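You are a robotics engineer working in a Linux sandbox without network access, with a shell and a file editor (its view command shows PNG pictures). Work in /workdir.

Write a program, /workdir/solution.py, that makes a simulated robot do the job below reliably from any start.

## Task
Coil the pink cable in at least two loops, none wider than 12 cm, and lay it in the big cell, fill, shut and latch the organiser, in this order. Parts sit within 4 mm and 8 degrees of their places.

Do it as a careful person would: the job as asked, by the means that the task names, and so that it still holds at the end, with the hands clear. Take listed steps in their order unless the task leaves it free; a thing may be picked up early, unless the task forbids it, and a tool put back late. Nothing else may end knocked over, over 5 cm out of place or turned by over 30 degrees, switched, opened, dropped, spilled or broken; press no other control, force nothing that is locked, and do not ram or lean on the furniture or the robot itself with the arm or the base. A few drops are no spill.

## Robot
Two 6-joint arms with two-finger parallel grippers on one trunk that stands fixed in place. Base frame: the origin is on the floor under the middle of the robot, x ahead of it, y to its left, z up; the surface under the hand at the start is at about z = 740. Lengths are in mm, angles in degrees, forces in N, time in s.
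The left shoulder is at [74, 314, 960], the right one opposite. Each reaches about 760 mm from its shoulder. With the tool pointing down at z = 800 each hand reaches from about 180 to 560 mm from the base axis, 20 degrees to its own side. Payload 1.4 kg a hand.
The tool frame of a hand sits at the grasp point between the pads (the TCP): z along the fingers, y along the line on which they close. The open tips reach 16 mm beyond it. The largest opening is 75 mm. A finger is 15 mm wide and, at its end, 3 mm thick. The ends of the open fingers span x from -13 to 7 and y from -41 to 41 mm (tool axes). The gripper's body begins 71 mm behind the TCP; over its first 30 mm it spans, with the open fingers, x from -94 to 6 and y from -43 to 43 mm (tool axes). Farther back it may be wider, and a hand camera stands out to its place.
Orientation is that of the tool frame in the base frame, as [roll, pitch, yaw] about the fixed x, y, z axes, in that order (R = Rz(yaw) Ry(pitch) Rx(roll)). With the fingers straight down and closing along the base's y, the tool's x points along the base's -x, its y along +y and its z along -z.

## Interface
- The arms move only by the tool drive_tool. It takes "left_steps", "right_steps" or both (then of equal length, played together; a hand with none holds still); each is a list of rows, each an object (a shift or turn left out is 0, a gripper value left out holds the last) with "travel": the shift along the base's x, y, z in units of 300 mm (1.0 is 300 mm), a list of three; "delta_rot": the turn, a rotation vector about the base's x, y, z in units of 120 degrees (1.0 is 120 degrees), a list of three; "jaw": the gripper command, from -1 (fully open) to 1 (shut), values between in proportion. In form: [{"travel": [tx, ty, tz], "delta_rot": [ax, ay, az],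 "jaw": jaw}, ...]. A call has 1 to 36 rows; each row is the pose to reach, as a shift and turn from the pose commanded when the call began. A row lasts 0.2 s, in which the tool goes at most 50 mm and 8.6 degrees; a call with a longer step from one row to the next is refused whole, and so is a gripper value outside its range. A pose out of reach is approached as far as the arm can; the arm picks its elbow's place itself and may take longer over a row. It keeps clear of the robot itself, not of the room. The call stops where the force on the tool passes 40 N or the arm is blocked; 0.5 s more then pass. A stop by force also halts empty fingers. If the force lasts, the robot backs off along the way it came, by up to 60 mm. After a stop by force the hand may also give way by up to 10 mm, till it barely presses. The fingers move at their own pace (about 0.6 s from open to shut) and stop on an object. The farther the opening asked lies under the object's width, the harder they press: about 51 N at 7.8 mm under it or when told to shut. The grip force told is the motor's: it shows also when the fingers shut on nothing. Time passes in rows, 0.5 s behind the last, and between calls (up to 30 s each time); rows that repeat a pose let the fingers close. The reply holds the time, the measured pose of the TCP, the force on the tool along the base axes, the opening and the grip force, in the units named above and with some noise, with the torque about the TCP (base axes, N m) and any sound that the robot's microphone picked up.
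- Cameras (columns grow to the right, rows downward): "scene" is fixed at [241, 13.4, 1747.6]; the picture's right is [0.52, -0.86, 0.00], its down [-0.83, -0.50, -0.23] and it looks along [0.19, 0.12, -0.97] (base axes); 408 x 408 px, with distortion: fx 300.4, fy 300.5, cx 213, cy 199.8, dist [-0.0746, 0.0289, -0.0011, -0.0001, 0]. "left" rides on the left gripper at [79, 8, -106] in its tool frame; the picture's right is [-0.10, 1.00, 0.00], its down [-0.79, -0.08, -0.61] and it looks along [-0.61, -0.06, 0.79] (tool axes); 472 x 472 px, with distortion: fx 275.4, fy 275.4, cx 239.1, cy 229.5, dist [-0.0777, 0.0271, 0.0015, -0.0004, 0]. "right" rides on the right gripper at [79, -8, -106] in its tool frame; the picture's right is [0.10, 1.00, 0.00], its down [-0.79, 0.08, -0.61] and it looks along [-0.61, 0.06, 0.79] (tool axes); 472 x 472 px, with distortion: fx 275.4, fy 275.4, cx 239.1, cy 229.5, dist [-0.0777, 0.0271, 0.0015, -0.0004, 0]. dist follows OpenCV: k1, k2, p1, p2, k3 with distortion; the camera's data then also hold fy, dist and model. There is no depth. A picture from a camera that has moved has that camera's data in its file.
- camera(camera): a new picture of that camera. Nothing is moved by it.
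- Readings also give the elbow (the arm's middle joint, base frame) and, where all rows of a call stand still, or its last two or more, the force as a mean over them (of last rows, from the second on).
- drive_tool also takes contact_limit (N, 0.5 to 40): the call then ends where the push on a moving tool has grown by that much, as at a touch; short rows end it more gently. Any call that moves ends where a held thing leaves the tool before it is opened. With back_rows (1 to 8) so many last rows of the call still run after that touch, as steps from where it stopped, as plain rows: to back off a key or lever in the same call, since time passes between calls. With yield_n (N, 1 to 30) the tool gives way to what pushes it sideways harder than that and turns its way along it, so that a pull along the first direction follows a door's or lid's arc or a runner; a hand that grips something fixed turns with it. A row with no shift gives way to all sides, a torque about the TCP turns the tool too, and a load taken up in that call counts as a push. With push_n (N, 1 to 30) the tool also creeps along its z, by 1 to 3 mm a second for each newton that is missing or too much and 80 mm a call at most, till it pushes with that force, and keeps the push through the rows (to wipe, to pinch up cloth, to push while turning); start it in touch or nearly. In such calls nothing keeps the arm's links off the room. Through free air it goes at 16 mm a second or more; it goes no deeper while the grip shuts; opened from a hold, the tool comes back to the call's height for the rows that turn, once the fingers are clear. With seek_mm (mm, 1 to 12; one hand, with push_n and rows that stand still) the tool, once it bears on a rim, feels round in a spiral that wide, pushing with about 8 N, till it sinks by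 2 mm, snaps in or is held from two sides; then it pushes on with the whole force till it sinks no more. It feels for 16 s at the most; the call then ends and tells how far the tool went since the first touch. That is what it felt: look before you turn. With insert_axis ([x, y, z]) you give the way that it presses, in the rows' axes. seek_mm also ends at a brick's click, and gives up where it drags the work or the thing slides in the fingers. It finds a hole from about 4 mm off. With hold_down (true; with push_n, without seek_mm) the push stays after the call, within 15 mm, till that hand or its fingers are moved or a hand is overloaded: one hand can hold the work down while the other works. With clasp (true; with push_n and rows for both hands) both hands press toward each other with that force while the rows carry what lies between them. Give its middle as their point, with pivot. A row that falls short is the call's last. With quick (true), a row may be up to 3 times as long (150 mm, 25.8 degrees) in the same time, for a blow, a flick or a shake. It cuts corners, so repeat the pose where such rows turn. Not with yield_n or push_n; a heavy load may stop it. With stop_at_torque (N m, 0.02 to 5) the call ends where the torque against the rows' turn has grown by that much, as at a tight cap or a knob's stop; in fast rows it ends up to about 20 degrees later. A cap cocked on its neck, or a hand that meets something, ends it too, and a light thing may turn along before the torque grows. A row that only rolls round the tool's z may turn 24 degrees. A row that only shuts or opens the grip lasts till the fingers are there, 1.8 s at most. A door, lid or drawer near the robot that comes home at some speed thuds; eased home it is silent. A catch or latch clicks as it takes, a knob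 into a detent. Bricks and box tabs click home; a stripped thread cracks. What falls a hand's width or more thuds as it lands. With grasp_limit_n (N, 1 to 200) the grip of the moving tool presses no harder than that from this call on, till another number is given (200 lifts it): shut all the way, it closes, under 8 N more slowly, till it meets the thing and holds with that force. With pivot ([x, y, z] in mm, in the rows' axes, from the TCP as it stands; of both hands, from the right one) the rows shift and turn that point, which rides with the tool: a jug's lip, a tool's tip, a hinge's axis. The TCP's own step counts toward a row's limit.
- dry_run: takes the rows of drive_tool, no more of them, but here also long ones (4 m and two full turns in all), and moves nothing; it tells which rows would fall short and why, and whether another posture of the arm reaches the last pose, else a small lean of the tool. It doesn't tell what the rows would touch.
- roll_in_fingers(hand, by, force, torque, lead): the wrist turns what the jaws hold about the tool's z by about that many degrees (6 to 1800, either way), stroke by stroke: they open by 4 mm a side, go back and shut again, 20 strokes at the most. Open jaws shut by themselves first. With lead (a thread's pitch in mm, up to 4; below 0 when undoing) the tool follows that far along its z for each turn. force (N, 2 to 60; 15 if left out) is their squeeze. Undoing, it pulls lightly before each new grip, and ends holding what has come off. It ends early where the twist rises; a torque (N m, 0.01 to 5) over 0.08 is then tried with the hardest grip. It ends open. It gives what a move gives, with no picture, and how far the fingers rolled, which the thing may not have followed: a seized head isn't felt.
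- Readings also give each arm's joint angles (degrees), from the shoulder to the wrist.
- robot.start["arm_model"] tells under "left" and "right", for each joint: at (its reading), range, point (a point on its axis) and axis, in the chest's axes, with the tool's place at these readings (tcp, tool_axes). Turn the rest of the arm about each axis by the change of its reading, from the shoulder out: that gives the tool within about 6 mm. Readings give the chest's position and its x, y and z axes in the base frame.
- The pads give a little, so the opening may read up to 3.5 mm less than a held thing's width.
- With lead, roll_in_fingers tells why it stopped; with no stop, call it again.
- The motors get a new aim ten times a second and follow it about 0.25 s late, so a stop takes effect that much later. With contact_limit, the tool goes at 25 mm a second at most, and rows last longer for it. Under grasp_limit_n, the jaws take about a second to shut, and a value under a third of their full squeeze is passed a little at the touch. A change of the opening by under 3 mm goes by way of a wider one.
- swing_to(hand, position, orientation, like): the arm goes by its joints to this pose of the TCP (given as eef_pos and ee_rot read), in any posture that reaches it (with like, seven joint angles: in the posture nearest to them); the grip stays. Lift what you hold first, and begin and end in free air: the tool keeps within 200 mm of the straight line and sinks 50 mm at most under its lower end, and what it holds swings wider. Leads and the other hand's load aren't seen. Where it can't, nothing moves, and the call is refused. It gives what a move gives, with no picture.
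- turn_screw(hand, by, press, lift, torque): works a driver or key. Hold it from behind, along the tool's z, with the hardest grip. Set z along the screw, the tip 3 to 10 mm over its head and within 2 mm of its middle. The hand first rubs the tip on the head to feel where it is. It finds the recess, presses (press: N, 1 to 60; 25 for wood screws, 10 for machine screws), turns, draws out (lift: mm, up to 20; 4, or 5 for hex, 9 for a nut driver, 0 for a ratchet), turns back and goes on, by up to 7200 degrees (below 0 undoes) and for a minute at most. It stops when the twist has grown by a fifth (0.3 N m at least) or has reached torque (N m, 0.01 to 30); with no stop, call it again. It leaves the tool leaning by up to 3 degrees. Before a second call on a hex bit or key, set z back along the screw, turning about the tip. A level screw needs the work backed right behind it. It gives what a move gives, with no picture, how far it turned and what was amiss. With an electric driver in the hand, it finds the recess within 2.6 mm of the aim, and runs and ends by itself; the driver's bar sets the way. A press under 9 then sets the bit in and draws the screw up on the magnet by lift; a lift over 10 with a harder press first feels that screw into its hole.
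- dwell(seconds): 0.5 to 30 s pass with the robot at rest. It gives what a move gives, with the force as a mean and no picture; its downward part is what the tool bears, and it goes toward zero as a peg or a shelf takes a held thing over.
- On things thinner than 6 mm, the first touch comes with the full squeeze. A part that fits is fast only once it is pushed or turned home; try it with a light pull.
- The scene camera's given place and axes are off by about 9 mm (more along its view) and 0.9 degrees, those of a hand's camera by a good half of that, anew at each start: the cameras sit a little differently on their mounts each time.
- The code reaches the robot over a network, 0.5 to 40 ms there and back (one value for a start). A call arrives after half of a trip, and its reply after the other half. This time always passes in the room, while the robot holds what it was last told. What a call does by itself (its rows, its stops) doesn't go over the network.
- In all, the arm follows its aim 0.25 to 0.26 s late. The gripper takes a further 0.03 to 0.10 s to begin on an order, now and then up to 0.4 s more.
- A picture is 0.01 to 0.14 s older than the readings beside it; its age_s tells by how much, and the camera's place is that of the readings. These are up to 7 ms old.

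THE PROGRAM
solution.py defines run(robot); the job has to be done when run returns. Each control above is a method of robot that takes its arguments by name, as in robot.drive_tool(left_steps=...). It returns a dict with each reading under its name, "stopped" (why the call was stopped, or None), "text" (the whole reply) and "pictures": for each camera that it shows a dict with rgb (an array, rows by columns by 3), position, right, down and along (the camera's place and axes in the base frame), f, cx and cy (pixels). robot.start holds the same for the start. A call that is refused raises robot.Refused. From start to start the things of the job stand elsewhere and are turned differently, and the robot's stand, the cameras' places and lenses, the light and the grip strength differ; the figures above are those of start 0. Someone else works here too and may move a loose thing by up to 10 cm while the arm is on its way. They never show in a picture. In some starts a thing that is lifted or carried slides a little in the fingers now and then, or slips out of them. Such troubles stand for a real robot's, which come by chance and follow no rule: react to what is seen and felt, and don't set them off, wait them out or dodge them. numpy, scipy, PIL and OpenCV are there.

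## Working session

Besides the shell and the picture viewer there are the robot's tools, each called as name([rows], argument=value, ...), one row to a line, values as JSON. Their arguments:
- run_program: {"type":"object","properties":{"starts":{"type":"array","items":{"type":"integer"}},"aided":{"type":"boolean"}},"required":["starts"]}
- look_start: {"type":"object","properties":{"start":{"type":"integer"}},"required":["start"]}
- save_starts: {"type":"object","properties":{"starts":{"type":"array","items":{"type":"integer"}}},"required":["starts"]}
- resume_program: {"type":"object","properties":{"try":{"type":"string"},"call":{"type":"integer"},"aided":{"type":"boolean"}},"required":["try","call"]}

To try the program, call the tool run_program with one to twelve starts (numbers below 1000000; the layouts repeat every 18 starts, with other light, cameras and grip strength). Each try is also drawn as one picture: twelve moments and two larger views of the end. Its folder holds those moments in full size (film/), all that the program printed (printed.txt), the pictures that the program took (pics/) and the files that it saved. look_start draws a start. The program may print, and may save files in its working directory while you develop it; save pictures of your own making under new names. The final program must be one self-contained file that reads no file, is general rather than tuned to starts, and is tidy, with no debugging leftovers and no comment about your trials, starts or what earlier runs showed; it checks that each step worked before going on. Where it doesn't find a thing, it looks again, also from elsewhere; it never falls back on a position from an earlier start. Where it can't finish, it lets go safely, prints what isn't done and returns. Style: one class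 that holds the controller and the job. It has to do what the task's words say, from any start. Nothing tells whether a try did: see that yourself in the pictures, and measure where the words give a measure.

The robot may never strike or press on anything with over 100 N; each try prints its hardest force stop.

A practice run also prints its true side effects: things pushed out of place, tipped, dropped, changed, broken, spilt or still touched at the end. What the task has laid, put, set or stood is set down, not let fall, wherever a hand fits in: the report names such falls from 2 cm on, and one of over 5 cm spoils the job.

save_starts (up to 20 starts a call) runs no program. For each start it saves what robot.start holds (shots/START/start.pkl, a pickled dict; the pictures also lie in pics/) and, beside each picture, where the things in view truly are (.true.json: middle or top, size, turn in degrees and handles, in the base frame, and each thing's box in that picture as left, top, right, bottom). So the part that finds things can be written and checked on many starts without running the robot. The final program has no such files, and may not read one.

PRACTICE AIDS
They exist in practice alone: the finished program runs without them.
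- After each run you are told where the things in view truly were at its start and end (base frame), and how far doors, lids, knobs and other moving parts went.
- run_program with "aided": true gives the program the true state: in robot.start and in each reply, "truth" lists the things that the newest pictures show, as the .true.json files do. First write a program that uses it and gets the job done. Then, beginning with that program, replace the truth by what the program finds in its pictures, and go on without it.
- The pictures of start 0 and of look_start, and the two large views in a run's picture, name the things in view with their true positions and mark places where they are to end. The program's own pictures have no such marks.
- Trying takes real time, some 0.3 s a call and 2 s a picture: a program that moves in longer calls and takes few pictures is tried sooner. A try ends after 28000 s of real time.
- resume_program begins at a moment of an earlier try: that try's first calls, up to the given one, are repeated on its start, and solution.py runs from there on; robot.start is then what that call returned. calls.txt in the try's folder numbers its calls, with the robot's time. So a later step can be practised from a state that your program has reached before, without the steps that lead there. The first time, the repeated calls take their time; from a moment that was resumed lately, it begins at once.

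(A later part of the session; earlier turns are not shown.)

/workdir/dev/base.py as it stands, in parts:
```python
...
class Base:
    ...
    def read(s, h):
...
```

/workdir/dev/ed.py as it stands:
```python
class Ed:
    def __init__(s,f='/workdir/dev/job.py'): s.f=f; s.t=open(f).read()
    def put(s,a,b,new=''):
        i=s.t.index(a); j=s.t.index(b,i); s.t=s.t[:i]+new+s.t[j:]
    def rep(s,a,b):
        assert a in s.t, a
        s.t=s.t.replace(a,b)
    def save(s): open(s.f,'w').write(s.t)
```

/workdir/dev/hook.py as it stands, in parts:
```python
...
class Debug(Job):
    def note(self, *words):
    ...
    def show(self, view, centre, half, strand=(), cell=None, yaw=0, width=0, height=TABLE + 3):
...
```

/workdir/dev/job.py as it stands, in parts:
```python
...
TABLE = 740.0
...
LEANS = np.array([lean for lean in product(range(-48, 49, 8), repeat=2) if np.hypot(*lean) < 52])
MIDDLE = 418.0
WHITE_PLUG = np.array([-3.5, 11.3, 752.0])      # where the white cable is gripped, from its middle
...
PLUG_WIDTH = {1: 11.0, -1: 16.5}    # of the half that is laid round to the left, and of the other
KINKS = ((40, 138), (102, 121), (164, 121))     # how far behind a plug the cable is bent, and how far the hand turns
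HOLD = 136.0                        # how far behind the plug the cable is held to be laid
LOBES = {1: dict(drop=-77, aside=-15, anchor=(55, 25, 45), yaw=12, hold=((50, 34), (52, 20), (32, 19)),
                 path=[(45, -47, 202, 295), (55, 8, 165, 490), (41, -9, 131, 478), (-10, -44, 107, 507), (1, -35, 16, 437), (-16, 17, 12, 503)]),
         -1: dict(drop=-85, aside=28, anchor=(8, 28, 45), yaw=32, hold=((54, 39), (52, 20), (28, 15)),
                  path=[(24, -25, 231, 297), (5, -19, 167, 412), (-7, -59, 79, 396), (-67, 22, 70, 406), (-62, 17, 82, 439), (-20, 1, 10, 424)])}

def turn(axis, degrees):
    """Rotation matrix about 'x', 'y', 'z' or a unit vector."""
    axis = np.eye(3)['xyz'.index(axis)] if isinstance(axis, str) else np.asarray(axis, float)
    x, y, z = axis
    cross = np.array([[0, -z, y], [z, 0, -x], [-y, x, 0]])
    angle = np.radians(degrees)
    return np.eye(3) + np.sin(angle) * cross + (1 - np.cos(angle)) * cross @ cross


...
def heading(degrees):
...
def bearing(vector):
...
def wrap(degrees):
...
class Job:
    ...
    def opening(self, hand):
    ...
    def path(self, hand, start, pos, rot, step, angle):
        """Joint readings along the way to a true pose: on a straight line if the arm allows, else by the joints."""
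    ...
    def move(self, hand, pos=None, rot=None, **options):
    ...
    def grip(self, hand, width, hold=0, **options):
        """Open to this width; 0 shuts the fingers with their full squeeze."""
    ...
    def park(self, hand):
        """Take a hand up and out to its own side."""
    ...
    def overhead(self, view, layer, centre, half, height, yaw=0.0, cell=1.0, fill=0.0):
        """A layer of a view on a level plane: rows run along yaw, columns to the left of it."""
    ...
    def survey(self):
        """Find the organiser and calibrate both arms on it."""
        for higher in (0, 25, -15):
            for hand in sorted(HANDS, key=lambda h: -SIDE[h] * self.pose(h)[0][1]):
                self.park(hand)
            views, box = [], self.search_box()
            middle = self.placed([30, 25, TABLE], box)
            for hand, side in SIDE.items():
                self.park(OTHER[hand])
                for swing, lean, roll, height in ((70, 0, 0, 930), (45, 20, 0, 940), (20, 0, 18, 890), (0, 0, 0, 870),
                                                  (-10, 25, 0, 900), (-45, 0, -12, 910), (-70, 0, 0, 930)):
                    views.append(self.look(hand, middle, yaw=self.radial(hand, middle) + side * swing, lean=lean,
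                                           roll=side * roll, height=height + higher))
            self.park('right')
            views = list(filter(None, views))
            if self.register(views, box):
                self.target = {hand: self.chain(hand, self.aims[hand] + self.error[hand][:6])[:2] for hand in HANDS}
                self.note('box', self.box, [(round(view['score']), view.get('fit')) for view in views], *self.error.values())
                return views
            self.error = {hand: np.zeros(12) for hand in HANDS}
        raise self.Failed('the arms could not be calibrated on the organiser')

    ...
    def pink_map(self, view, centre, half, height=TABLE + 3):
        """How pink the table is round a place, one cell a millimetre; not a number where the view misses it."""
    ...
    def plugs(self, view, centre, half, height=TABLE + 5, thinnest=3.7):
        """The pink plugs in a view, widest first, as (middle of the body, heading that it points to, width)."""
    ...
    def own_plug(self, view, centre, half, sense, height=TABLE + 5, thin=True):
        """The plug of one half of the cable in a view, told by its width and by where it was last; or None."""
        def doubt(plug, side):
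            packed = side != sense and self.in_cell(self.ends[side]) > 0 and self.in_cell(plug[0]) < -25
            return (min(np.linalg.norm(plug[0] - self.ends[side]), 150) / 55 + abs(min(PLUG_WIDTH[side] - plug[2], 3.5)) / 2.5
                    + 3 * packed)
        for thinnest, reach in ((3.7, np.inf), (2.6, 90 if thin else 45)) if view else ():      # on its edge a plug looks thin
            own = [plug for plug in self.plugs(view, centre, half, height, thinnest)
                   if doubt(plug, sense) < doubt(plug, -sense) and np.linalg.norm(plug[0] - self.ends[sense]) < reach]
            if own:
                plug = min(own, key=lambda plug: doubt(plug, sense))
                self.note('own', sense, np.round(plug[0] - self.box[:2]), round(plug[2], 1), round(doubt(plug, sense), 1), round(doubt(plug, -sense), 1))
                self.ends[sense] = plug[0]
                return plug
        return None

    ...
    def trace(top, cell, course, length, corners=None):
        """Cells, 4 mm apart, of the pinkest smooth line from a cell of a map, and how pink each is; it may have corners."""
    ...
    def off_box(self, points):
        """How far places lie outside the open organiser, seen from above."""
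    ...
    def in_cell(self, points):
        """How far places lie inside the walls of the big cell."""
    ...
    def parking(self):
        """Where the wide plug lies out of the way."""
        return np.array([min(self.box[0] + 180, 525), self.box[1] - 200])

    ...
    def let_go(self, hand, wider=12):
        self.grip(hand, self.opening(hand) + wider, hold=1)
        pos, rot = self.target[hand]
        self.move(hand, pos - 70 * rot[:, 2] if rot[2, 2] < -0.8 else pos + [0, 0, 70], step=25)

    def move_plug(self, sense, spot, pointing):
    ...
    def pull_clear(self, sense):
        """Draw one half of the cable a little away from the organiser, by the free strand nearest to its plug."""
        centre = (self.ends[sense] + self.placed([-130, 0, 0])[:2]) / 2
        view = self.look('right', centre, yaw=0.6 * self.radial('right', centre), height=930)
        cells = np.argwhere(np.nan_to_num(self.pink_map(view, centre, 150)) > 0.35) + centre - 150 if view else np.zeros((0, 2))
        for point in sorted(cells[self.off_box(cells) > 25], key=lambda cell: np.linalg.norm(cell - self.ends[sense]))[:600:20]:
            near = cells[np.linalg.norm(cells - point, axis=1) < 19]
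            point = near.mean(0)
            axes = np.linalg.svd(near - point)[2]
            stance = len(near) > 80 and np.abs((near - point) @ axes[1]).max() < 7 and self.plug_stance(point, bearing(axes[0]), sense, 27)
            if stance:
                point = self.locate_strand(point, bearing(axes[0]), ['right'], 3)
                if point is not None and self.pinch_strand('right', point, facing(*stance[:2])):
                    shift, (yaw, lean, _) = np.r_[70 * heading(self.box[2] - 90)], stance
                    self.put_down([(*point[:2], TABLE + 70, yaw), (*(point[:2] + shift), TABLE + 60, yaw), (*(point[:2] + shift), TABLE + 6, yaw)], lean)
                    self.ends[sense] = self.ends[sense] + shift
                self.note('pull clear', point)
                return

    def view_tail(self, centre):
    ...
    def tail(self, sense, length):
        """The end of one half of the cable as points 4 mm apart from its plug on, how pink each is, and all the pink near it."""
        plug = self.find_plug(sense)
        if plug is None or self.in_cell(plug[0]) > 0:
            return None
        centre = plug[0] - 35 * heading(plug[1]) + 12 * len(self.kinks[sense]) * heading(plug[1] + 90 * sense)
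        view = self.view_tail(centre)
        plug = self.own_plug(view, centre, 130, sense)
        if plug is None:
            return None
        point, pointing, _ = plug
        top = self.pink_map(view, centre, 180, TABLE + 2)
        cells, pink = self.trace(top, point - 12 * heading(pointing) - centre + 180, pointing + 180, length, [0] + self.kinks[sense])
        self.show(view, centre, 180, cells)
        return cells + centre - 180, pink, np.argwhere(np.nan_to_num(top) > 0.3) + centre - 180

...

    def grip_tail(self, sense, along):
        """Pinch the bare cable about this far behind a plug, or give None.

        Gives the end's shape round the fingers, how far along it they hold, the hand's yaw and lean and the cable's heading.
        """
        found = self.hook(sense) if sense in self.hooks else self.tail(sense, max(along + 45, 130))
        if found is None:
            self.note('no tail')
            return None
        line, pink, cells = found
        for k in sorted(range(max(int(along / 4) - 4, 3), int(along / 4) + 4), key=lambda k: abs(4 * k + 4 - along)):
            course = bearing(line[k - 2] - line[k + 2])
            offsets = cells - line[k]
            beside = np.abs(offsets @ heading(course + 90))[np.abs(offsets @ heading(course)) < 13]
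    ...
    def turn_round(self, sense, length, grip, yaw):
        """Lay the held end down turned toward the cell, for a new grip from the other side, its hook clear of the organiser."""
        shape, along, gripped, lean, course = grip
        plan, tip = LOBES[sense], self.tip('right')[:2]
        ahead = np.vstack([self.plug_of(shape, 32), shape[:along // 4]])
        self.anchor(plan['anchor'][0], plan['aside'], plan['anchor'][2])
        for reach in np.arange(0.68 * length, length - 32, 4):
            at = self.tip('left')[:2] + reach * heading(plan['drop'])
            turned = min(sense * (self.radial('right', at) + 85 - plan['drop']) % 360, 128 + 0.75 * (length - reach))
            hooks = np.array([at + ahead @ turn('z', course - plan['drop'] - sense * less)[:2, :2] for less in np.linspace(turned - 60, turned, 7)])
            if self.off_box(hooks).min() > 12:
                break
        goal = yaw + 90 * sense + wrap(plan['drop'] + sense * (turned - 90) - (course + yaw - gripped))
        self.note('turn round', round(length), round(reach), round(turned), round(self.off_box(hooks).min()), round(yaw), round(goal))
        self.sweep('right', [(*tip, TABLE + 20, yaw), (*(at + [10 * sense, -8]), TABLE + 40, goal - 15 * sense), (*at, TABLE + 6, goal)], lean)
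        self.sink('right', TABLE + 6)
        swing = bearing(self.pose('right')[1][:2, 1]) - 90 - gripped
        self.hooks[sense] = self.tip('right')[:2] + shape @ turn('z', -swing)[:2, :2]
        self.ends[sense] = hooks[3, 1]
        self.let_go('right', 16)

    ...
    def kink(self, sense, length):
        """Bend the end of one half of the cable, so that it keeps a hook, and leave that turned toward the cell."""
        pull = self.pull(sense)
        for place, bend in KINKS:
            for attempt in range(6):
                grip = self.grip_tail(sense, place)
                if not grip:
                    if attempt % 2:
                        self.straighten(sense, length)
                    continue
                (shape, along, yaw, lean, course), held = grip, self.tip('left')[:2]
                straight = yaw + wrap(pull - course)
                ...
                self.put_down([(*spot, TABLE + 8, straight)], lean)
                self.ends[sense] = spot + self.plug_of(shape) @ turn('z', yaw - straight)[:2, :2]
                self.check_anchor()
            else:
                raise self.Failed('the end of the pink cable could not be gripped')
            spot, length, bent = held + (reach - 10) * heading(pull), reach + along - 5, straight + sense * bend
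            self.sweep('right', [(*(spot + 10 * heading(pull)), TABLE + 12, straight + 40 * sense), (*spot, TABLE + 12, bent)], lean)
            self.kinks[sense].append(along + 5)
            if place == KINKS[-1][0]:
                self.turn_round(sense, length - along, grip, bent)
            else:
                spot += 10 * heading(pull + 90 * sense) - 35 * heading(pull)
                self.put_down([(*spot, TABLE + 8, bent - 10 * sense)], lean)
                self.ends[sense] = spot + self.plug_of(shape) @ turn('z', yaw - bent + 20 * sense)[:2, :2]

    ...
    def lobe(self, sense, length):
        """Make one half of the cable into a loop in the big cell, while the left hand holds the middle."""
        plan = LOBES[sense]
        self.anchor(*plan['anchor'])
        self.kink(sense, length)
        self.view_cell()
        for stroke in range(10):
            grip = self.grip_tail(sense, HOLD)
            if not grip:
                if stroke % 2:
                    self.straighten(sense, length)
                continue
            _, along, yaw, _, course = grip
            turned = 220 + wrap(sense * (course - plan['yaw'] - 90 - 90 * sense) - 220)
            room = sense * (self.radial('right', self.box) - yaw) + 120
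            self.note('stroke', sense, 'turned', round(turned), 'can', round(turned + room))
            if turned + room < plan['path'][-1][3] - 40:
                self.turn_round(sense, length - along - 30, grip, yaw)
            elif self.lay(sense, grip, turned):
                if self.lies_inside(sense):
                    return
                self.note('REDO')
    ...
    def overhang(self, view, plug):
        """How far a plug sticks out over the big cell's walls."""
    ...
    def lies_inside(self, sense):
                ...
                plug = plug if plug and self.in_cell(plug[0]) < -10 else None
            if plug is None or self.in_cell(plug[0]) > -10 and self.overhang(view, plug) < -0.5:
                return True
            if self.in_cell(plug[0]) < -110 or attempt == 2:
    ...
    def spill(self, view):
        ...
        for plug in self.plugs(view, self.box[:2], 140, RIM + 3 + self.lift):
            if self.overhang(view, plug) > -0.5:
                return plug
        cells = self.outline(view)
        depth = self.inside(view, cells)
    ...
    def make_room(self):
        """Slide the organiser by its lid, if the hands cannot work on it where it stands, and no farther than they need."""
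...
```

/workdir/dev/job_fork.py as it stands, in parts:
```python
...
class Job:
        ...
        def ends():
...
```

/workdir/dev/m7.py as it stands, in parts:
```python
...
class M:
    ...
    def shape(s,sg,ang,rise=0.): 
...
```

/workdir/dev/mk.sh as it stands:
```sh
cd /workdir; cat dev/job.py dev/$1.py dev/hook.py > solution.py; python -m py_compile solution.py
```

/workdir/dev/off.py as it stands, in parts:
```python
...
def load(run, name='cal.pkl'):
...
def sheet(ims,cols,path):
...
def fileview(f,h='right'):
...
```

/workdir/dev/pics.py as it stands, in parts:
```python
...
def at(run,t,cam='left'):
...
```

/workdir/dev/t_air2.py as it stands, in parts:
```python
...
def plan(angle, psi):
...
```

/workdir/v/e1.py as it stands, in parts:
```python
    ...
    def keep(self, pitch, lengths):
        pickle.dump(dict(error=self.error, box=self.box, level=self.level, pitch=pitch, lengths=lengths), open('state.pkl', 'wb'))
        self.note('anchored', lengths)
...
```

View /workdir/v/a.png

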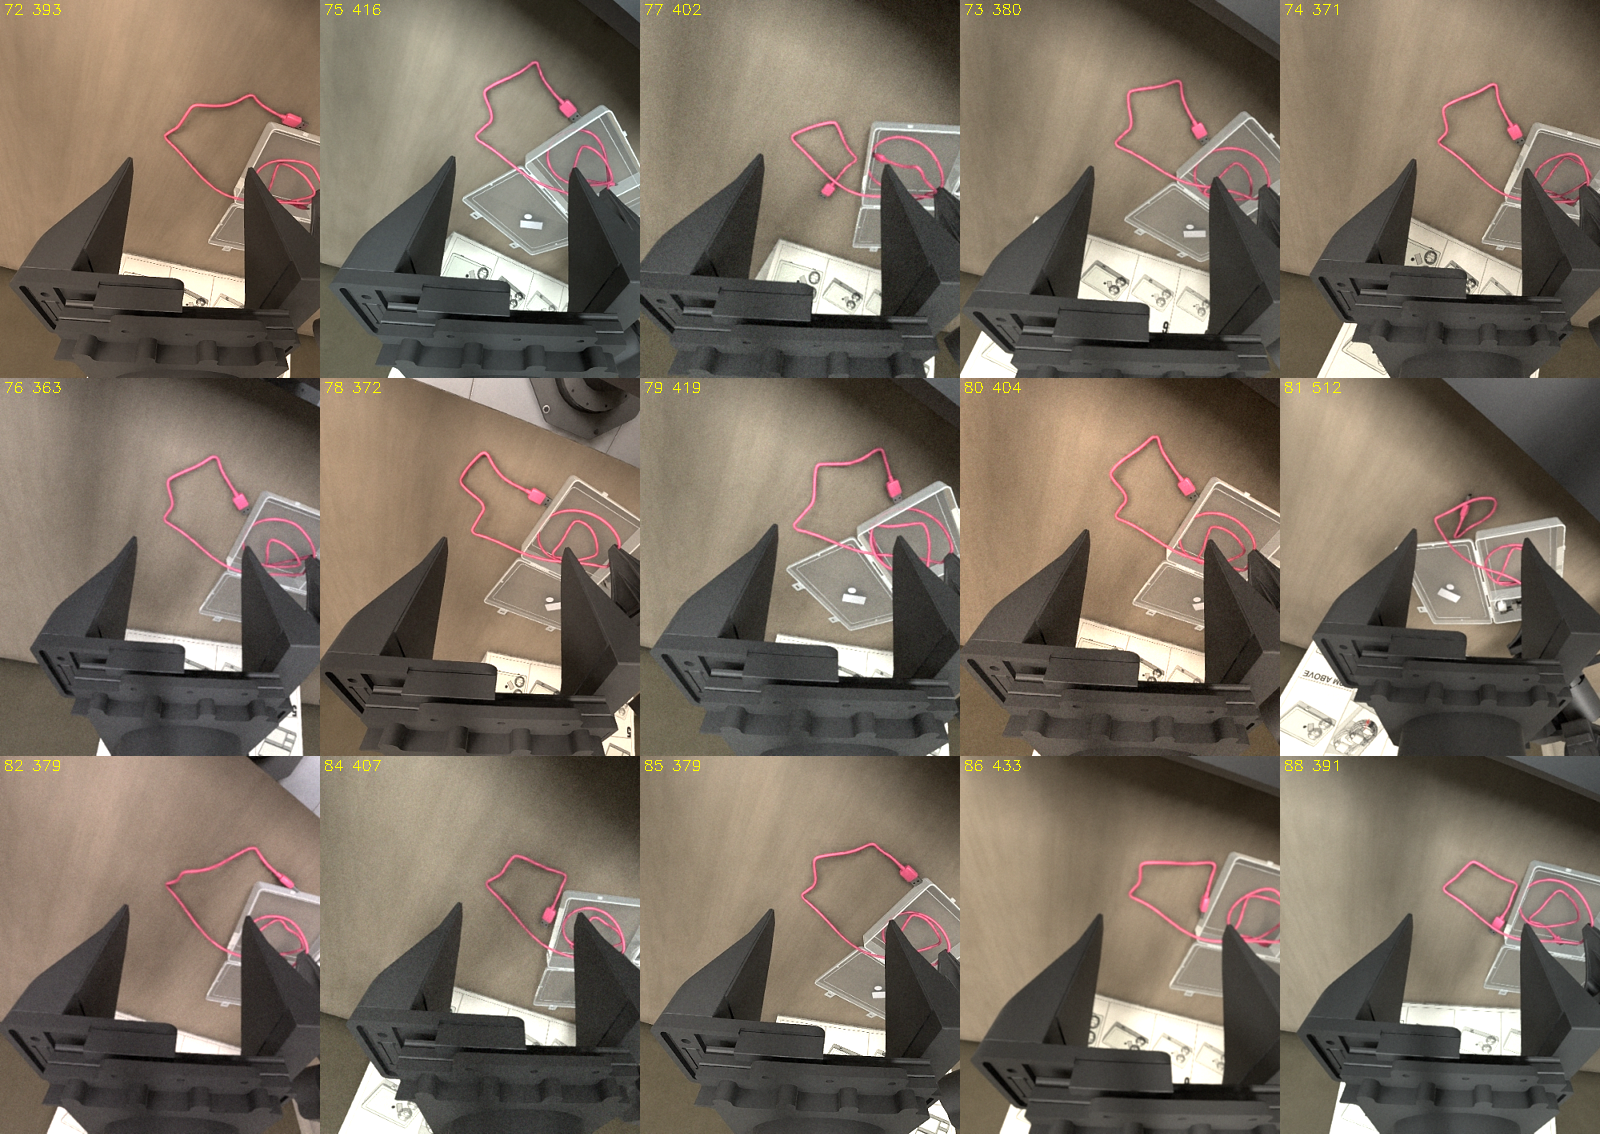

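```bash
cd /workdir; grep -e relocate -e room -e 'left grip' -e COILED -e 'holds left' -e ' laid' -e 'turn round' -e tuck runs/073_start84/log.txt | cut -c1-100 | head -36; echo; grep -e relocate -e room -e 'left grip' -e 'holds left' -e ' laid' -e 'turn round' runs/073_start81/log.txt | cut -c1-100 | head -16; awk '$2>343 && $2<371' runs/073_start81/calls.txt | cut -c1-150;  awk '$1>343 && $1<371' runs/073_start81/log.txt | cut -c1-150; cat dev/off.py; grep -h ' hook ' runs/073_*/log.txt | awk '$1<330{print $3,$4,$5,$6,$7}' | tr '\n' ';'
```

```text
55.6 room 48 -10
73.8 relocate 32 261 [-2.6  1.2  0.3] -0.9
76.0 room 0 0
84.7 relocate 28 257 [-1.3  0.8  0.3] -0.7
133.0 relocate 27 241 [-0.9  0.3 -0. ] -0.8
135.5 left grip (0, array([ -75.3, -175.4]), array([ 81., 261.,  12.]))
145.9 holds left 10.0 37 1.2 55.4
164.3 relocate 30 235 [ 1.1 -0.6 -0. ] -0.7
166.9 left grip (0, array([-3.2,  5.8]), array([ 42.,  42., -12.]))
178.6 holds left 10.0 44 1.2 55.9
271.9 turn round 267 210 171 14 36 94
280.3 relocate 21 180 [0.2 1.8 0.1] -0.1
322.2 relocate 28 231 [ -0.  -10.1   0.3] 0.1
322.2 laid None 204
396.3 turn round 239 206 149 11 -11 -54
404.8 relocate 27 243 [-2.   1.1  0.3] -0.4
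440.2 relocate 26 205 [ 2.8 -4.2 -0.5] 0.7
440.2 laid -0.9 0
454.7 relocate 29 244 [-0.7 -0.2  0. ] -0.5
469.0 tuck [337.1  69.2] -106 17 None 29.9
489.5 relocate 27 224 [-41.6   4.   22.4] 0.6
495.2 tuck [313.3  83.4] -38 14 None 74.5
516.8 relocate 29 219 [-0.9 -0.3  0. ] 0.7
522.5 relocate 37 257 [-1.8 -1.1 -0.1] 0.6
522.5 COILED {}
541.6 relocate 14 91 [ 8.1  7.7 -0.3] 5.4
550.1 relocate 21 167 [-4.8 -3.3  0.4] 3.9
554.8 relocate 22 170 [-0.7 -0.4 -0. ] 1.5
572.0 relocate 16 100 [ -9.7 -15.4   0.9] 5.1
578.1 relocate 18 145 [-0.4 -0.1  0. ] 4.7
597.0 relocate 17 88 [-5.8 -7.9 -0. ] 3.1
603.0 relocate 11 73 [ 14.3 -16.1  -0.3] 1.5
618.0 relocate 17 118 [-19.8   6.7  -0.6] 5.3
624.0 relocate 17 131 [0.1 0.9 0.3] 4.5
641.6 relocate 18 120 [-1.  -2.9 -0.4] 5.8
648.2 relocate 17 129 [-0.3  0.6  0.2] 4.7

55.8 room 48 -5
72.7 relocate 35 299 [-2.5  0.7 -0.6] -1.1
75.1 room 0 0
83.3 relocate 33 241 [-0.3  1.2  0. ] -1.2
115.0 relocate 33 231 [-0.2  0.2  0. ] -0.8
117.5 left grip (0, array([ -16.7, -183.8]), array([ 85., 265.,   0.]))
127.8 holds left 11.3 79 1.2 52.9
146.0 relocate 33 243 [ 0.5 -0.5 -0. ] -1.2
148.5 left grip (0, array([ 6.7, 13.4]), array([ 45.,  45., -12.]))
160.4 holds left 10.0 41 1.4 53.4
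271.9 turn round 273 238 155 0 36 78
280.9 relocate 21 170 [-0.7  0.  -0.4] -0.4
323.8 relocate 21 188 [ 1.4 -0.2  0. ] -1.2
323.8 laid None 186
453.9 holds left 13.4 95 1.2 53.0
502.0 turn round 193 159 141 0 -23 -46
251 343.2 s drive_tool
252 344.6 s drive_tool
253 346.5 s drive_tool
254 347.3 s drive_tool
255 348.1 s drive_tool
256 348.9 s drive_tool
257 349.6 s drive_tool
258 354.0 s drive_tool
259 355.0 s drive_tool
260 355.7 s drive_tool
261 356.9 s drive_tool
262 358.0 s drive_tool
263 358.8 s drive_tool
264 360.8 s drive_tool
265 360.8 s camera
266 362.2 s drive_tool
267 362.3 s camera
268 364.3 s drive_tool
269 364.3 s camera
270 366.2 s drive_tool
271 366.2 s camera
272 367.8 s drive_tool
273 367.9 s camera
274 369.9 s drive_tool
275 369.9 s camera
344.6 tail 32 [ 163. -150.] -72 yaw 108 36 30 0.2 bend -59
344.6 sweep [] (108, 0, 0) (83, 0, 0)
349.6 taut 411 416
349.6 sweep [] (58, 0, 0) (-40, 0, 0)
354.0 sweep [] (-30, 0, 0) (-30, 0, 0)
358.8 short: 162 ["row 1 (row 1: the arm would meet the robot's body; short by 40.0 mm and 8.0 degrees)"]
369.9 own -1 [ 119. -178.] 13.6 3.9 6.8
import pickle, sys, numpy as np, cv2, json, glob
sys.path.insert(0,'/workdir/dev')
from job import *
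np.set_printoptions(precision=1, suppress=True, linewidth=200, legacy='1.25')
class R: pass
def load(run, name='cal.pkl'):
    d=pickle.load(open(f'/workdir/runs/{run}/{name}','rb')); r=R(); r.start=d['start']; s=Job(r); s.error=d['error']; s.box=d['box']
    s.note=lambda *w: print(*w)
    return s,d
def overlay(s,v,k=2):
    im=cv2.resize(np.uint8(np.clip(v['rgb'][...,::-1]*1.3,0,255)),None,fx=k,fy=k,interpolation=cv2.INTER_CUBIC)
    for a,b in LINES:
        for p in s.project(v,s.placed(np.linspace(a,b,14))): cv2.circle(im,tuple(np.int32((p+.5)*k*16-8)),20,(0,0,255),-1,cv2.LINE_AA,4)
    return im
def sheet(ims,cols,path):
    ims=list(ims)
    while len(ims)%cols: ims.append(np.zeros_like(ims[0]))
    cv2.imwrite(path,np.vstack([np.hstack(ims[r:r+cols]) for r in range(0,len(ims),cols)]))
def startview(st,h):
    shot=st['pictures'][h]; rgb=np.asarray(shot['rgb'],np.float32)
    return dict(hand=h,rgb=rgb,dist=np.array(shot['dist'],float),focal=np.array([shot['f'],shot['fy']]),middle=np.array([shot['cx'],shot['cy']]),pos=np.array(shot['position'],float),rot=np.array([shot['right'],shot['down'],shot['along']],float).T,angles=np.array(st[h+'_joint angles'])[JOINTS],bright=np.log(cv2.GaussianBlur(0.6 * rgb[..., 2] + 0.4 * rgb[..., 1], (0, 0), 0.7) + 25))
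def shot(k):
    st=pickle.load(open(f'/workdir/shots/{k}/start.pkl','rb')); r=R(); r.start=st; T={}
    for f in glob.glob(f'/workdir/shots/{k}/pics/*.true.json'):
        for t in json.load(open(f))['things']: T[t['name']]=t
    return Job(r),st,T
def fileview(f,h='right'):
    shot=json.load(open(f[:-4]+'.json')); rgb=cv2.imread(f)[...,::-1].astype(np.float32)
    return dict(hand=h,rgb=rgb,dist=np.array(shot['dist'],float),focal=np.array([shot['f'],shot['fy']]),middle=np.array([shot['cx'],shot['cy']]),pos=np.array(shot['position'],float),rot=np.array([shot['right'],shot['down'],shot['along']],float).T,pink=3 * (rgb @ np.float32([1, -1.5, 0.5])) / (rgb.sum(2) + 30),bright=np.log(cv2.GaussianBlur(0.6 * rgb[..., 2] + 0.4 * rgb[..., 1], (0, 0), 0.7) + 25))
0.53 (-27, array([ 9, -2]));0.54 (-30, array([ 8, -11]));0.54 (-18, array([8, 1])) ;0.6 (-18, array([6, 0])) ;0.52 (-42, array([ 10, -13]));0.6 (-18, array([ 6, -2]));0.5 (-30, array([ 2, -14]));0.59 (-21, array([ 3, -9]));0.53 (-21, array([ 9, -3]));0.53 (-30, array([-3, -9])) ;0.55 (-9, array([ 5, -2]));0.49 (-18, array([ 9, -8]));
```

```bash
cd /workdir; grep -e wipe -e ' tuck' -e ' swing' -e 'laid' -e spill runs/073_start{73,74,79,80,85,86}/log.txt | sed 's/runs.073_start//; s/.log.txt//' | grep -v -e 'spill' | cut -c1-190; cat > v/o1.py <<'E'
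import sys,glob,re; sys.path.insert(0,'/workdir/dev')
from off import *
import pics
ims=[]
for d in sorted(glob.glob('/workdir/runs/073_*')+glob.glob('/workdir/runs/072_*')):
    run=d.split('/')[-1]; ls=open(d+'/log.txt').read().split('\n')
    h=[float(l.split()[0]) for l in ls if ' hook ' in l]
    s,_=load(run,'state.pkl'); s.camera=lambda v:(v['pos'],v['rot'])
    for t in h[1:2]:
        v=fileview(pics.at(run,t,'right')[1]); c=s.box[:2]+[-30,-170]
        top=s.pink_map(v,c,180,TABLE+2)
        im=np.uint8(np.clip(s.overhead(v,v['rgb'][...,::-1].copy(),c,180,TABLE+2)*1.3,0,255))
        P=[p for th in (3.7,2.6) for p in s.plugs(v,c,180,TABLE+5,th) if s.in_cell(p[0])<0][:1]
        for point,pointing,w in P:
            cells,pink=s.trace(top,point-12*heading(pointing)-c+180,pointing+180,200,[0,45,107,169])
            for k,p in enumerate(cells): cv2.circle(im,(int(p[1]),int(p[0])),4 if k==33 else 1,(255,255,0),-1)
        im=im[::-1,::-1][50:-50,50:-50].copy(); cv2.putText(im,run[9:]+' %s'%[round(p[2]) for p in P],(3,14),0,.5,(0,255,255),1); ims.append(im)
for t in (360.8,):
    ims.append(cv2.resize(cv2.imread(pics.at('073_start81',t,'right')[1]),ims[0].shape[:2]))
sheet(ims,6,'/workdir/v/a.png')
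E
python v/o1.py 2>&1 | tail -3
```

```text
73:295.7 laid None 98
73:408.5 laid 20.8 43
73:422.4 tuck [233.8 -52.2] -158 14 (20.24518343027114, 0, -159.75481656972886) 15.1
73:422.4 swing 82 44 -114
73:431.9 laid -5.2 0
74:281.8 laid None 229
74:401.5 laid 35.3 217
74:407.2 tuck [457.8  25. ] -11 15 None 75.0
74:409.9 laid 33.6 239
74:415.9 tuck [457.8  26.7] -4 14 None 75.0
74:418.8 laid 36.4 255
74:527.1 laid None 0
79:333.9 laid -24.6 320
79:449.9 laid -9.5 73
79:482.3 wipe right 1 0 -7 16 0 -90 [-0.  2.] [-0. -1.] [-0. -4.] [0. 3.] [-1. -1.] [ 3. 12.] [ -3. -11.]
80:321.0 laid None 199
80:433.7 laid None 50
80:448.6 tuck [ 340.4 -133. ] -54 19 (130.0881028843229, 0, -49.911897115677135) 15.5
80:448.6 swing 79 39 -187
80:460.6 laid -18.2 0
80:492.6 wipe right 1 0 5 16 0 90 [-1. -3.] [-0. -1.] [-1. -3.] [-3.  0.] [-0.  1.] [-0. -0.] [-0. -0.]
85:293.9 laid None 130
85:409.9 laid None 101
85:427.2 tuck [481.4  25.2] -65 21 (116.15601976852261, 12, -63.84398023147738) 6.5
85:427.2 swing 98 65 -127
85:438.8 laid -21.4 0
86:350.6 laid -13.5 279
86:480.2 laid None 24
86:511.8 wipe right 1 0 -13 17 0 -90 [1. 1.] [-1. -1.] [-2. -1.] [-1. -0.] [-2. -0.] [0. 1.] [-1. -0.]
```

View /workdir/v/a.png

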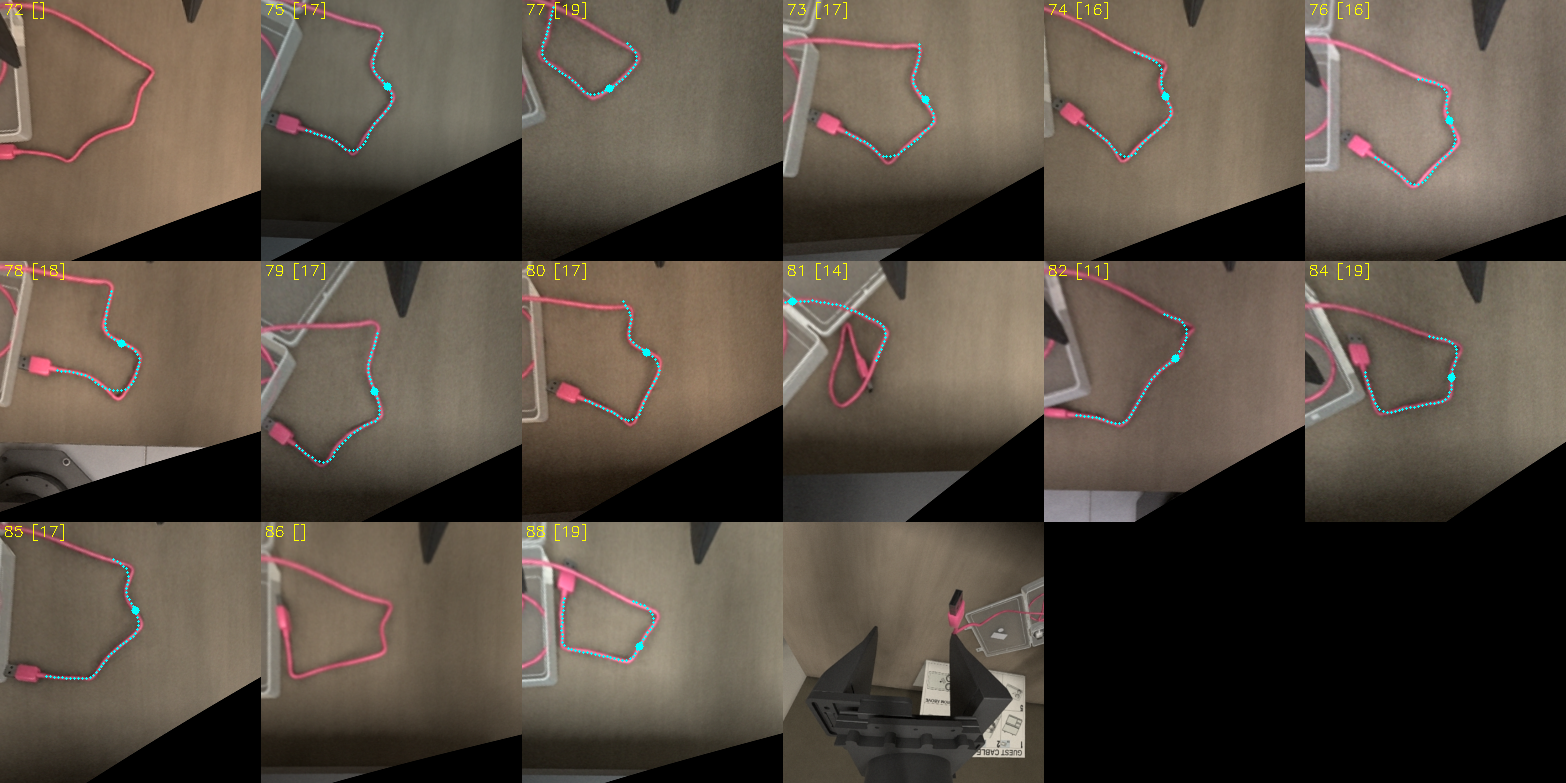

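```bash
cd /workdir; cp dev/job.py dev/job_073.py; cat > v/e8.py <<'EOF'
import sys; sys.path.insert(0, 'dev')
from ed import Ed
e = Ed()
e.rep("MIDDLE = 418.0", "MIDDLE = 408.0")
e.put("KINKS = ((40", "\n\n\ndef turn(", """LOBES = {1: dict(kinks=((40, 138), (102, 121), (164, 121)), grip=136, drop=-77, aside=-15, anchor=(55, 25, 45), yaw=12,
                 hold=((50, 34), (52, 20), (32, 19)),
                 path=[(45, -47, 202, 295), (55, 8, 165, 490), (41, -9, 131, 478), (-10, -44, 107, 507), (1, -35, 16, 437), (-16, 17, 12, 503)]),
         -1: dict(kinks=((34, 150), (90, 134), (146, 121)), grip=120, drop=-85, aside=14, anchor=(8, 20, 45), yaw=32,
                  hold=((54, 39), (52, 20), (28, 15)),
                  path=[(24, -25, 231, 297), (5, -19, 167, 412), (-7, -59, 79, 396), (-67, 22, 70, 406), (-62, 17, 82, 439), (-20, 1, 10, 424)])}""")
e.rep("for place, bend in KINKS:", "for place, bend in LOBES[sense]['kinks']:")
e.rep("if place == KINKS[-1][0]:", "if len(self.kinks[sense]) == len(LOBES[sense]['kinks']):")
e.rep("grip = self.grip_tail(sense, HOLD)", "grip = self.grip_tail(sense, plan['grip'])")
e.rep("length - 32, 4)", "length - 24, 4)")
e.rep("""            packed = side != sense and self.in_cell(self.ends[side]) > 0 and self.in_cell(plug[0]) < -25
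""", """            last, now = self.in_cell(self.ends[side]), self.in_cell(plug[0])
            crossed = last < -25 and now > 0 if side == sense else last > 0 and now < -25
""")
e.rep("+ 3 * packed)", "+ 3 * crossed)")
e.rep("(2.6, 90 if thin else 45)", "(2.6, 120 if thin else 45)")
e.put("        view = self.view_tail(centre)\n        plug = self.own_plug(view, centre, 130, sense)", "    def grip_tail(", '''        return self.follow(self.view_tail(centre), centre, sense, length)

    def follow(self, view, centre, sense, length):
        """The same from one view of the table round a place."""
        plug = self.own_plug(view, centre, 150, sense, thin=sense not in self.hooks)
        if plug is None:
            return None
        point, pointing, _ = plug
        top = self.pink_map(view, centre, 180, TABLE + 2)
        cells, pink = self.trace(top, point - 12 * heading(pointing) - centre + 180, pointing + 180, length, [0] + self.kinks[sense])
        self.show(view, centre, 180, cells)
        return cells + centre - 180, pink, np.argwhere(np.nan_to_num(top) > 0.3) + centre - 180

    def hook(self, sense, along):
        """The same for an end that was just turned round; where it crosses itself, it is sought by the shape it was left in."""
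        line, k, end = self.hooks[sense], int(along / 4) - 1, self.ends[sense]
        centre, shifts, best = line[k], np.array(list(product(range(-30, 31), repeat=2))), (-1, None)
        view = self.view_tail(centre)
        found = view and self.follow(view, centre, sense, along + 45)
        del self.hooks[sense]
        if found:
            swing = sense * wrap(bearing(found[0][k - 3] - found[0][k + 3]) - bearing(line[k - 3] - line[k + 3]))
            self.note('traced', round(swing), found[0][k] - centre, np.mean(found[1] > 0.25))
            if -75 < swing < 25 and np.linalg.norm(found[0][k] - centre) < 42 and np.mean(found[1] > 0.25) > 0.85:
                return found
        if view is None:
            return None
        self.ends[sense] = end
        top = np.nan_to_num(self.pink_map(view, centre, 180))
        score = ndi.gaussian_filter(top.clip(0, 0.7), 1.6)
        for swing in range(-63, 10, 3):
            shape = (line - centre) @ turn('z', -sense * swing)[:2, :2] + 180
            match = ndi.map_coordinates(score, (shifts[:, None] + shape[k - 6:k + 6]).T, order=1).mean(0)
            match -= 0.003 * np.linalg.norm(shifts, axis=1) + 0.001 * abs(swing + 25)
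            if match.max() > best[0]:
                best = match.max(), shape + shifts[match.argmax()]
        score, cells = best
        pink = ndi.map_coordinates(ndi.maximum_filter(top, 3), cells.T, order=1)
        pink[:k - 6] = 1.0
        self.note('hook', round(score, 2), cells[k] - 180, round(sense * wrap(bearing(cells[k - 3] - cells[k + 3]) - bearing(line[k - 3] - line[k + 3]))))
        self.show(view, centre, 180, np.repeat(cells[k - 6:k + 7:6], 10, 0))
        return (cells + centre - 180, pink, np.argwhere(top > 0.3) + centre - 180) if score > 0.2 else None

''')
e.rep("found = self.hook(sense) if sense in self.hooks else", "found = self.hook(sense, along) if sense in self.hooks else")
e.rep("""        return np.array([min(self.box[0] + 180, 525), self.box[1] - 200])""",
"""        farther = np.clip(max(-1.5 * self.box[2], 0.4 * self.box[1]), 0, 55)
        return np.array([min(self.box[0] + 180, 525), self.box[1] - 200 - farther])""")
e.rep("""        self.grip(hand, self.opening(hand) + wider, hold=1)
        pos, rot = self.target[hand]
        self.move(hand, pos - 70 * rot[:, 2] if rot[2, 2] < -0.8 else pos + [0, 0, 70], step=25)
""", """        \"\"\"Open the fingers and draw them off upward, along their pads.\"\"\"
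        self.grip(hand, self.opening(hand) + wider, hold=1)
        pos, rot = self.target[hand]
        self.move(hand, pos + 75 * (np.array([0, 0, 1]) - rot[2, 1] * rot[:, 1]), step=25)
""")
e.rep("sorted(cells[self.off_box(cells) > 25], key=lambda cell: np.linalg.norm(cell - self.ends[sense]))[:600:20]", "sorted(cells[self.off_box(cells) > 18], key=lambda cell: np.linalg.norm(cell - self.ends[sense]))[:900:15]")
e.rep("axis=1) < 19]\n            point = near.mean(0)", "axis=1) < 16]\n            point = near.mean(0)")
e.rep("len(near) > 80 and np.abs((near - point) @ axes[1]).max() < 7", "len(near) > 60 and np.abs((near - point) @ axes[1]).max() < 6.5")
e.rep("""            if plug is None or self.in_cell(plug[0]) > -10 and self.overhang(view, plug) < -0.5:
""", """            if plug is None or self.in_cell(plug[0]) > -10 and self.overhang(view, plug) < 6:
""")
e.rep("""            if self.overhang(view, plug) > -0.5:
                return plug
""", """            if self.overhang(view, plug) > 6:
                return plug
            if self.overhang(view, plug) > -0.5:
                return min(plug[0] + np.arange(-9, 20)[:, None] * heading(plug[1]), key=self.in_cell), plug[1], 0
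""")
e.rep("""        self.park('right')
        pose, last = None, []
""", """        self.park('right')
        self.make_room()
        pose, last = None, []
""")
e.save()
EOF
python v/e8.py; grep -n -e HOLD -e KINKS dev/job.py; sed -n '/def tail/,/def follow/p' dev/job.py; sh dev/mk.sh t_f
```

```text
    def tail(self, sense, length):
        """The end of one half of the cable as points 4 mm apart from its plug on, how pink each is, and all the pink near it."""
        plug = self.find_plug(sense)
        if plug is None or self.in_cell(plug[0]) > 0:
            return None
        centre = plug[0] - 35 * heading(plug[1]) + 12 * len(self.kinks[sense]) * heading(plug[1] + 90 * sense)
        return self.follow(self.view_tail(centre), centre, sense, length)

    def follow(self, view, centre, sense, length):
```

```bash
cd /workdir; for s in 73 79 80 74; do echo == $s; awk '/COILED/{f=1} f' runs/073_start$s/log.txt | grep -v -e relocate -e 'sweep \[\]' -e holes -e centre -e ' close ' -e 'spy down' | cut -c1-125 | head -44; done; grep -h 'spy packed' runs/073_start{76,85,86,88}/log.txt | cut -c1-150
```

```text
== 73
450.5 COILED {}
454.1 bundle 0.78 [327.  241.3 272.    0. ]
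461.2 white [180   0   0] 13.8 [0.7 2.  3.7]
469.7 down 0 [-0.  -0.4] 0.3 [ 0.1 -0.3  0.1]
478.0 packed 0.75 0.57 [-34.  103.6] 2.0 0.0 [ 31.7 100.4]
478.0 spy packed [ 322.   18.  753. -106.] 188.4 88.9 [-31.5 103.4   0.    0. ] [ 33.9 100.3   0.    0. ]
489.6 white [0 8 0] 14.0 [ 0.6  0.9 -1.8]
495.7 down 0 [-4.   3.7] 1.2 [ 1.9 -1.8 15.5]
501.2 down 3 [ 4.9 -3.2] -0.4 [ 3.1 -1.9 15.3]
506.4 down -3 [ 5.  -4.1] -0.0 [ 3.8 -2.7 15. ]
518.1 packed 0.32 0.56 [  1.8 103.7] -69.4 0.0 [ 31.8 100.3]
518.1 spy packed [ 319.   22.  753. -105.] 188.4 88.9 [-29.6 209.7  -2.    0. ] [35.  99.7  0.   0. ]
521.0 bundle 0.79 [328. 209. 345.   0.]
531.1 white [0 8 0] 14.4 [ 3.5  0.1 -2.1]
538.2 down 0 [1.2 3. ] -0.1 [ 0.3  1.2 -0.8]
545.1 packed 0.76 0.56 [-34.2 104.1] -2.7 0.0 [ 31.2 100.5]
545.1 spy packed [ 320.   22.  753. -106.] 188.4 88.9 [-32.5 103.1   0.    4. ] [ 32.9 100.1   0.    1. ]
555.6 white [0 8 0] 14.0 [ 0.4  1.3 -1.7]
561.7 down 0 [-2.4  2.3] -0.5 [ 0.6 -0.6 15.2]
567.0 down 3 [ 2.7 -6.1] 0.2 [ 2.2 -2.6 15.3]
572.0 down -3 [ 2.8 -1.4] 0.4 [-0.2 -0.6 -0.1]
579.0 packed 0.77 0.57 [-34.1 102.4] -1.3 0.0 [ 31.5 100.3]
579.0 spy packed [ 317.   26.  753. -105.] 188.4 89.0 [-31.7 101.5   0.    2. ] [33.1 99.2  0.   0. ]
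590.6 white [0 8 0] 14.2 [ 2.5 -0.2 -1.9]
596.5 down 0 [-2.8  2.7] 0.2 [ 0.1 -0.2 15.7]
601.8 down 3 [ 4.1 -3.3] 0.3 [ 3.2 -2.4 15.6]
607.1 down -3 [ 0.8 -6. ] 0.2 [ 3.6 -3.1 15.2]
618.8 packed 0.31 0.59 [  2.  103.7] -69.1 0.0 [ 32.1 100.2]
618.8 spy packed [ 312.   29.  753. -104.] 188.4 89.0 [-21.  212.6  -2.    1. ] [35.  99.8  0.  -1. ]
622.0 bundle 0.79 [327.1 216.1 347.    0. ]
631.4 white [0 8 0] 14.6 [ 3.8  0.7 -2.2]
638.4 down 0 [-0.2  1.5] -0.1 [-0.  -0.4  0.3]
645.5 packed 0.76 0.6 [-34.1 102.4] -1.1 0.0 [ 32.1 100.1]
645.5 spy packed [ 312.   30.  753. -104.] 188.4 89.0 [-31.5 101.8   0.    2. ] [35.2 98.9  0.   0. ]
657.0 white [0 8 0] 15.3 [ 4.2 -0.7 -1. ]
663.2 down 0 [-7.1  3.4] 0.2 [ 0.6 -0.6  1.3]
670.2 packed 0.78 0.61 [-34.1 102. ] 0.6 0.0 [32.8 99.9]
670.2 spy packed [ 306.   33.  753. -103.] 188.4 89.0 [-32.2 101.9   0.    1. ] [ 34.9 100.    0.    0. ]
672.6 lid [(185, 51), (182, 60), (188.4, 132)]
675.3 room 0 0
712.0 SOUND heard: thud
717.6 lid [(22, 40), (3, 43), (0, 77)]
724.0 SOUND heard: click
725.1 pressed [ 5.3 -1.5 -4.1]
== 79
492.4 COILED {}
495.8 bundle 0.79 [296.2 233.8 268.5   0. ]
504.6 white [180   8   0] 14.1 [ 1.6 -1.6 -3. ]
512.9 down 0 [0.7 2.7] -0.2 [-0.2 -0.  -0.3]
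520.4 packed 0.75 0.58 [-34. 103.] 3.2 0.0 [ 29.5 101.9]
520.4 spy packed [ 313.   23.  753. -121.] 88.5 188.4 88.8 [-32.3 102.7   0.   -1. ] [ 31.5 101.3   0.    0. ]
532.9 white [0 8 0] 14.1 [ 0.5  0.2 -3.5]
539.5 down 0 [-1.9  5.5] 1.1 [-0.4  0.7  0.3]
547.5 packed 0.75 0.61 [-34.1 103.3] 1.6 0.0 [ 30.1 102. ]
547.5 spy packed [ 310.   26.  753. -120.] 188.4 88.8 [-32.8 102.2   0.    1. ] [ 31.3 101.1   0.    1. ]
558.7 white [0 8 0] 0.0 [ 0.4 -0.   4.6]
563.9 packed 0.74 0.6 [-31.7 103.7] 2.0 0.0 [ 29.4 102. ]
563.9 spy packed [ 312.   25.  753. -120.] 188.4 88.8 [-28.8 103.4   0.    0. ] [ 31.3 101.1   0.    0. ]
576.6 white [0 8 0] 14.1 [ 0.2  0.  -3.3]
583.2 down 0 [-5.2  3.3] 0.6 [ 0.1 -0.4 -1.3]
590.4 packed 0.75 0.61 [-34.1 102.1] 1.1 0.0 [ 29.4 101.9]
590.4 spy packed [ 309.   27.  753. -119.] 188.4 88.8 [-32.  101.4   0.    1. ] [ 32.  101.5   0.    0. ]
592.5 lid [(182, 56), (185, 57), (188.4, 123)]
595.3 room 0 0
633.0 SOUND heard: thud
638.2 lid [(15, 46), (3, 56), (0, 65)]
645.3 SOUND heard: click
646.5 pressed [ 1.9 -0.9 -5.2]
648.2 SOUND heard: click
648.2 spy (67, 7) [ 311.   25.  753. -122.] -0.0 -0.0 88.9 [-30.7 101.5   0.    1. ] [ 31.7 101.6   0.    0. ]
662.7 SOUND heard: click
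663.8 pressed [ 0.2  0.2 -1.1]
665.2 SOUND heard: click
665.2 spy (67, 7) [ 311.   26.  753. -122.] 0.0 -0.0 -0.0 [-31.6 100.9   0.    1. ] [ 31.7 101.6   0.    0. ]
667.5 DONE
== 80
503.2 COILED {}
507.2 bundle 0.73 [455.2 310.8 321.    0. ]
517.2 bundle 0.77 [410.1 254.2 316.5   0. ]
525.8 white [180 -10   0] 13.8 [1.5 5.3 2.4]
533.6 down 0 [ -2.3 -13.2] -0.0 [ 2.5 -8.1 16.1]
539.2 down 3 [ 7.9 -4.7] -0.1 [ 2.6 -3.5 17.5]
544.4 down -3 [ 1.  -3.7] -0.1 [ 4.9 -7.9 15.4]
557.0 packed 0.3 0.49 [ 2.8 97.1] -106.6 0.0 [33.1 98. ]
557.0 spy packed [346. -33. 753. -98.] 188.4 [-41.6 214.4  -2.    0. ] [35.5 97.   0.   0. ]
560.0 bundle 0.78 [330.2 150.4 350.5   0. ]
569.5 white [0 8 0] 22.5 [ 1.7  3.5 -5.9]
577.0 bundle 0.78 [332.3 146.5  -3.5   0. ]
586.3 white [0 8 0] 15.0 [ 5.3  2.3 -2.8]
592.7 down 0 [-0.5 -3.9] -1.0 [ 2.6 -4.1  2.7]
599.9 packed 0.71 0.49 [-34.2 101.8] -0.5 0.0 [33.3 98. ]
599.9 spy packed [346. -34. 753. -98.] 188.4 88.6 [-31.9 102.6   0.    2. ] [35.4 97.9  0.   0. ]
602.0 lid [(15, 43), (182, 60), (188.4, 101)]
604.8 room 0 0
618.9 short: 10 ['row 8 (row 8: the arm would meet the other arm; short by 12.0 mm and 1.0 degrees)']
644.2 SOUND heard: thud
646.8 lid [(22, 53), (15, 55), (0, 60)]
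653.3 SOUND heard: click
654.4 pressed [ 0.7  4.1 -6.5]
655.9 SOUND heard: click
655.9 spy (67, 7) [334.   2. 753. -95.] -0.0 -0.0 88.6 [-32.  100.9   0.    3. ] [34.5 97.7  0.   0. ]
670.4 SOUND heard: click
671.6 pressed [-0.6  0.7 -2.3]
672.9 SOUND heard: click
672.9 spy (67, 7) [334.   2. 753. -94.] 0.0 -0.0 -0.0 [-31.8 101.3   0.    2. ] [35.6 98.   0.   0. ]
675.2 DONE
== 74
546.4 COILED {}
553.5 bundle 0.78 [329.3 273.9  -1.    0. ]
563.7 white [0 8 0] 14.0 [ 1.3  1.  -2.2]
571.5 down 0 [0.7 2.6] 0.1 [ 0.2 -0.2 -0.4]
577.8 packed 0.74 0.64 [-30.7 101.4] 0.2 0.0 [30.6 98.7]
577.8 spy packed [392.  36. 753. -81.] 88.7 188.4 [-28.7 101.7   0.    1. ] [32.5 98.1  0.   0. ]
580.0 lid [(182, 71), (185, 78), (188.4, 157)]
582.9 room 0 0
618.2 SOUND heard: thud
624.1 lid [(22, 35), (3, 84), (0, 90)]
630.6 SOUND heard: click
631.7 pressed [ 2.  -1.5 -2.6]
633.8 SOUND heard: click
633.8 spy (67, 7) [394.  36. 753. -83.] -0.0 -0.0 110.0 [-30.  100.6   0.    2. ] [31.2 99.1  0.   1. ]
648.1 SOUND heard: click
649.3 pressed [ 1.1  0.2 -0.8]
651.7 SOUND heard: click
651.7 spy (67, 7) [399.  38. 753. -82.] 0.0 -0.0 -0.0 [-30.8 101.4   0.    2. ] [30.4 98.8  0.   0. ]
653.9 DONE
461.5 spy packed [351. -35. 753. -90.] 188.4 [-32.  101.4   0.    2. ] [33.  99.4  0.   0. ]
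492.6 spy packed [395.  89. 753. -99.] 88.5 188.4 [-31.  101.4   0.    1. ] [34.1 99.5  0.   0. ]
558.1 spy packed [302. -78. 753. -90.] 88.5 188.4 [-30.   99.4   0.    0. ] [34.  99.4  0.   0. ]
473.3 spy packed [326. -82. 753. -86.] 88.5 188.4 [-30.4 100.7   0.    2. ] [33.7 99.2  0.   0. ]
```

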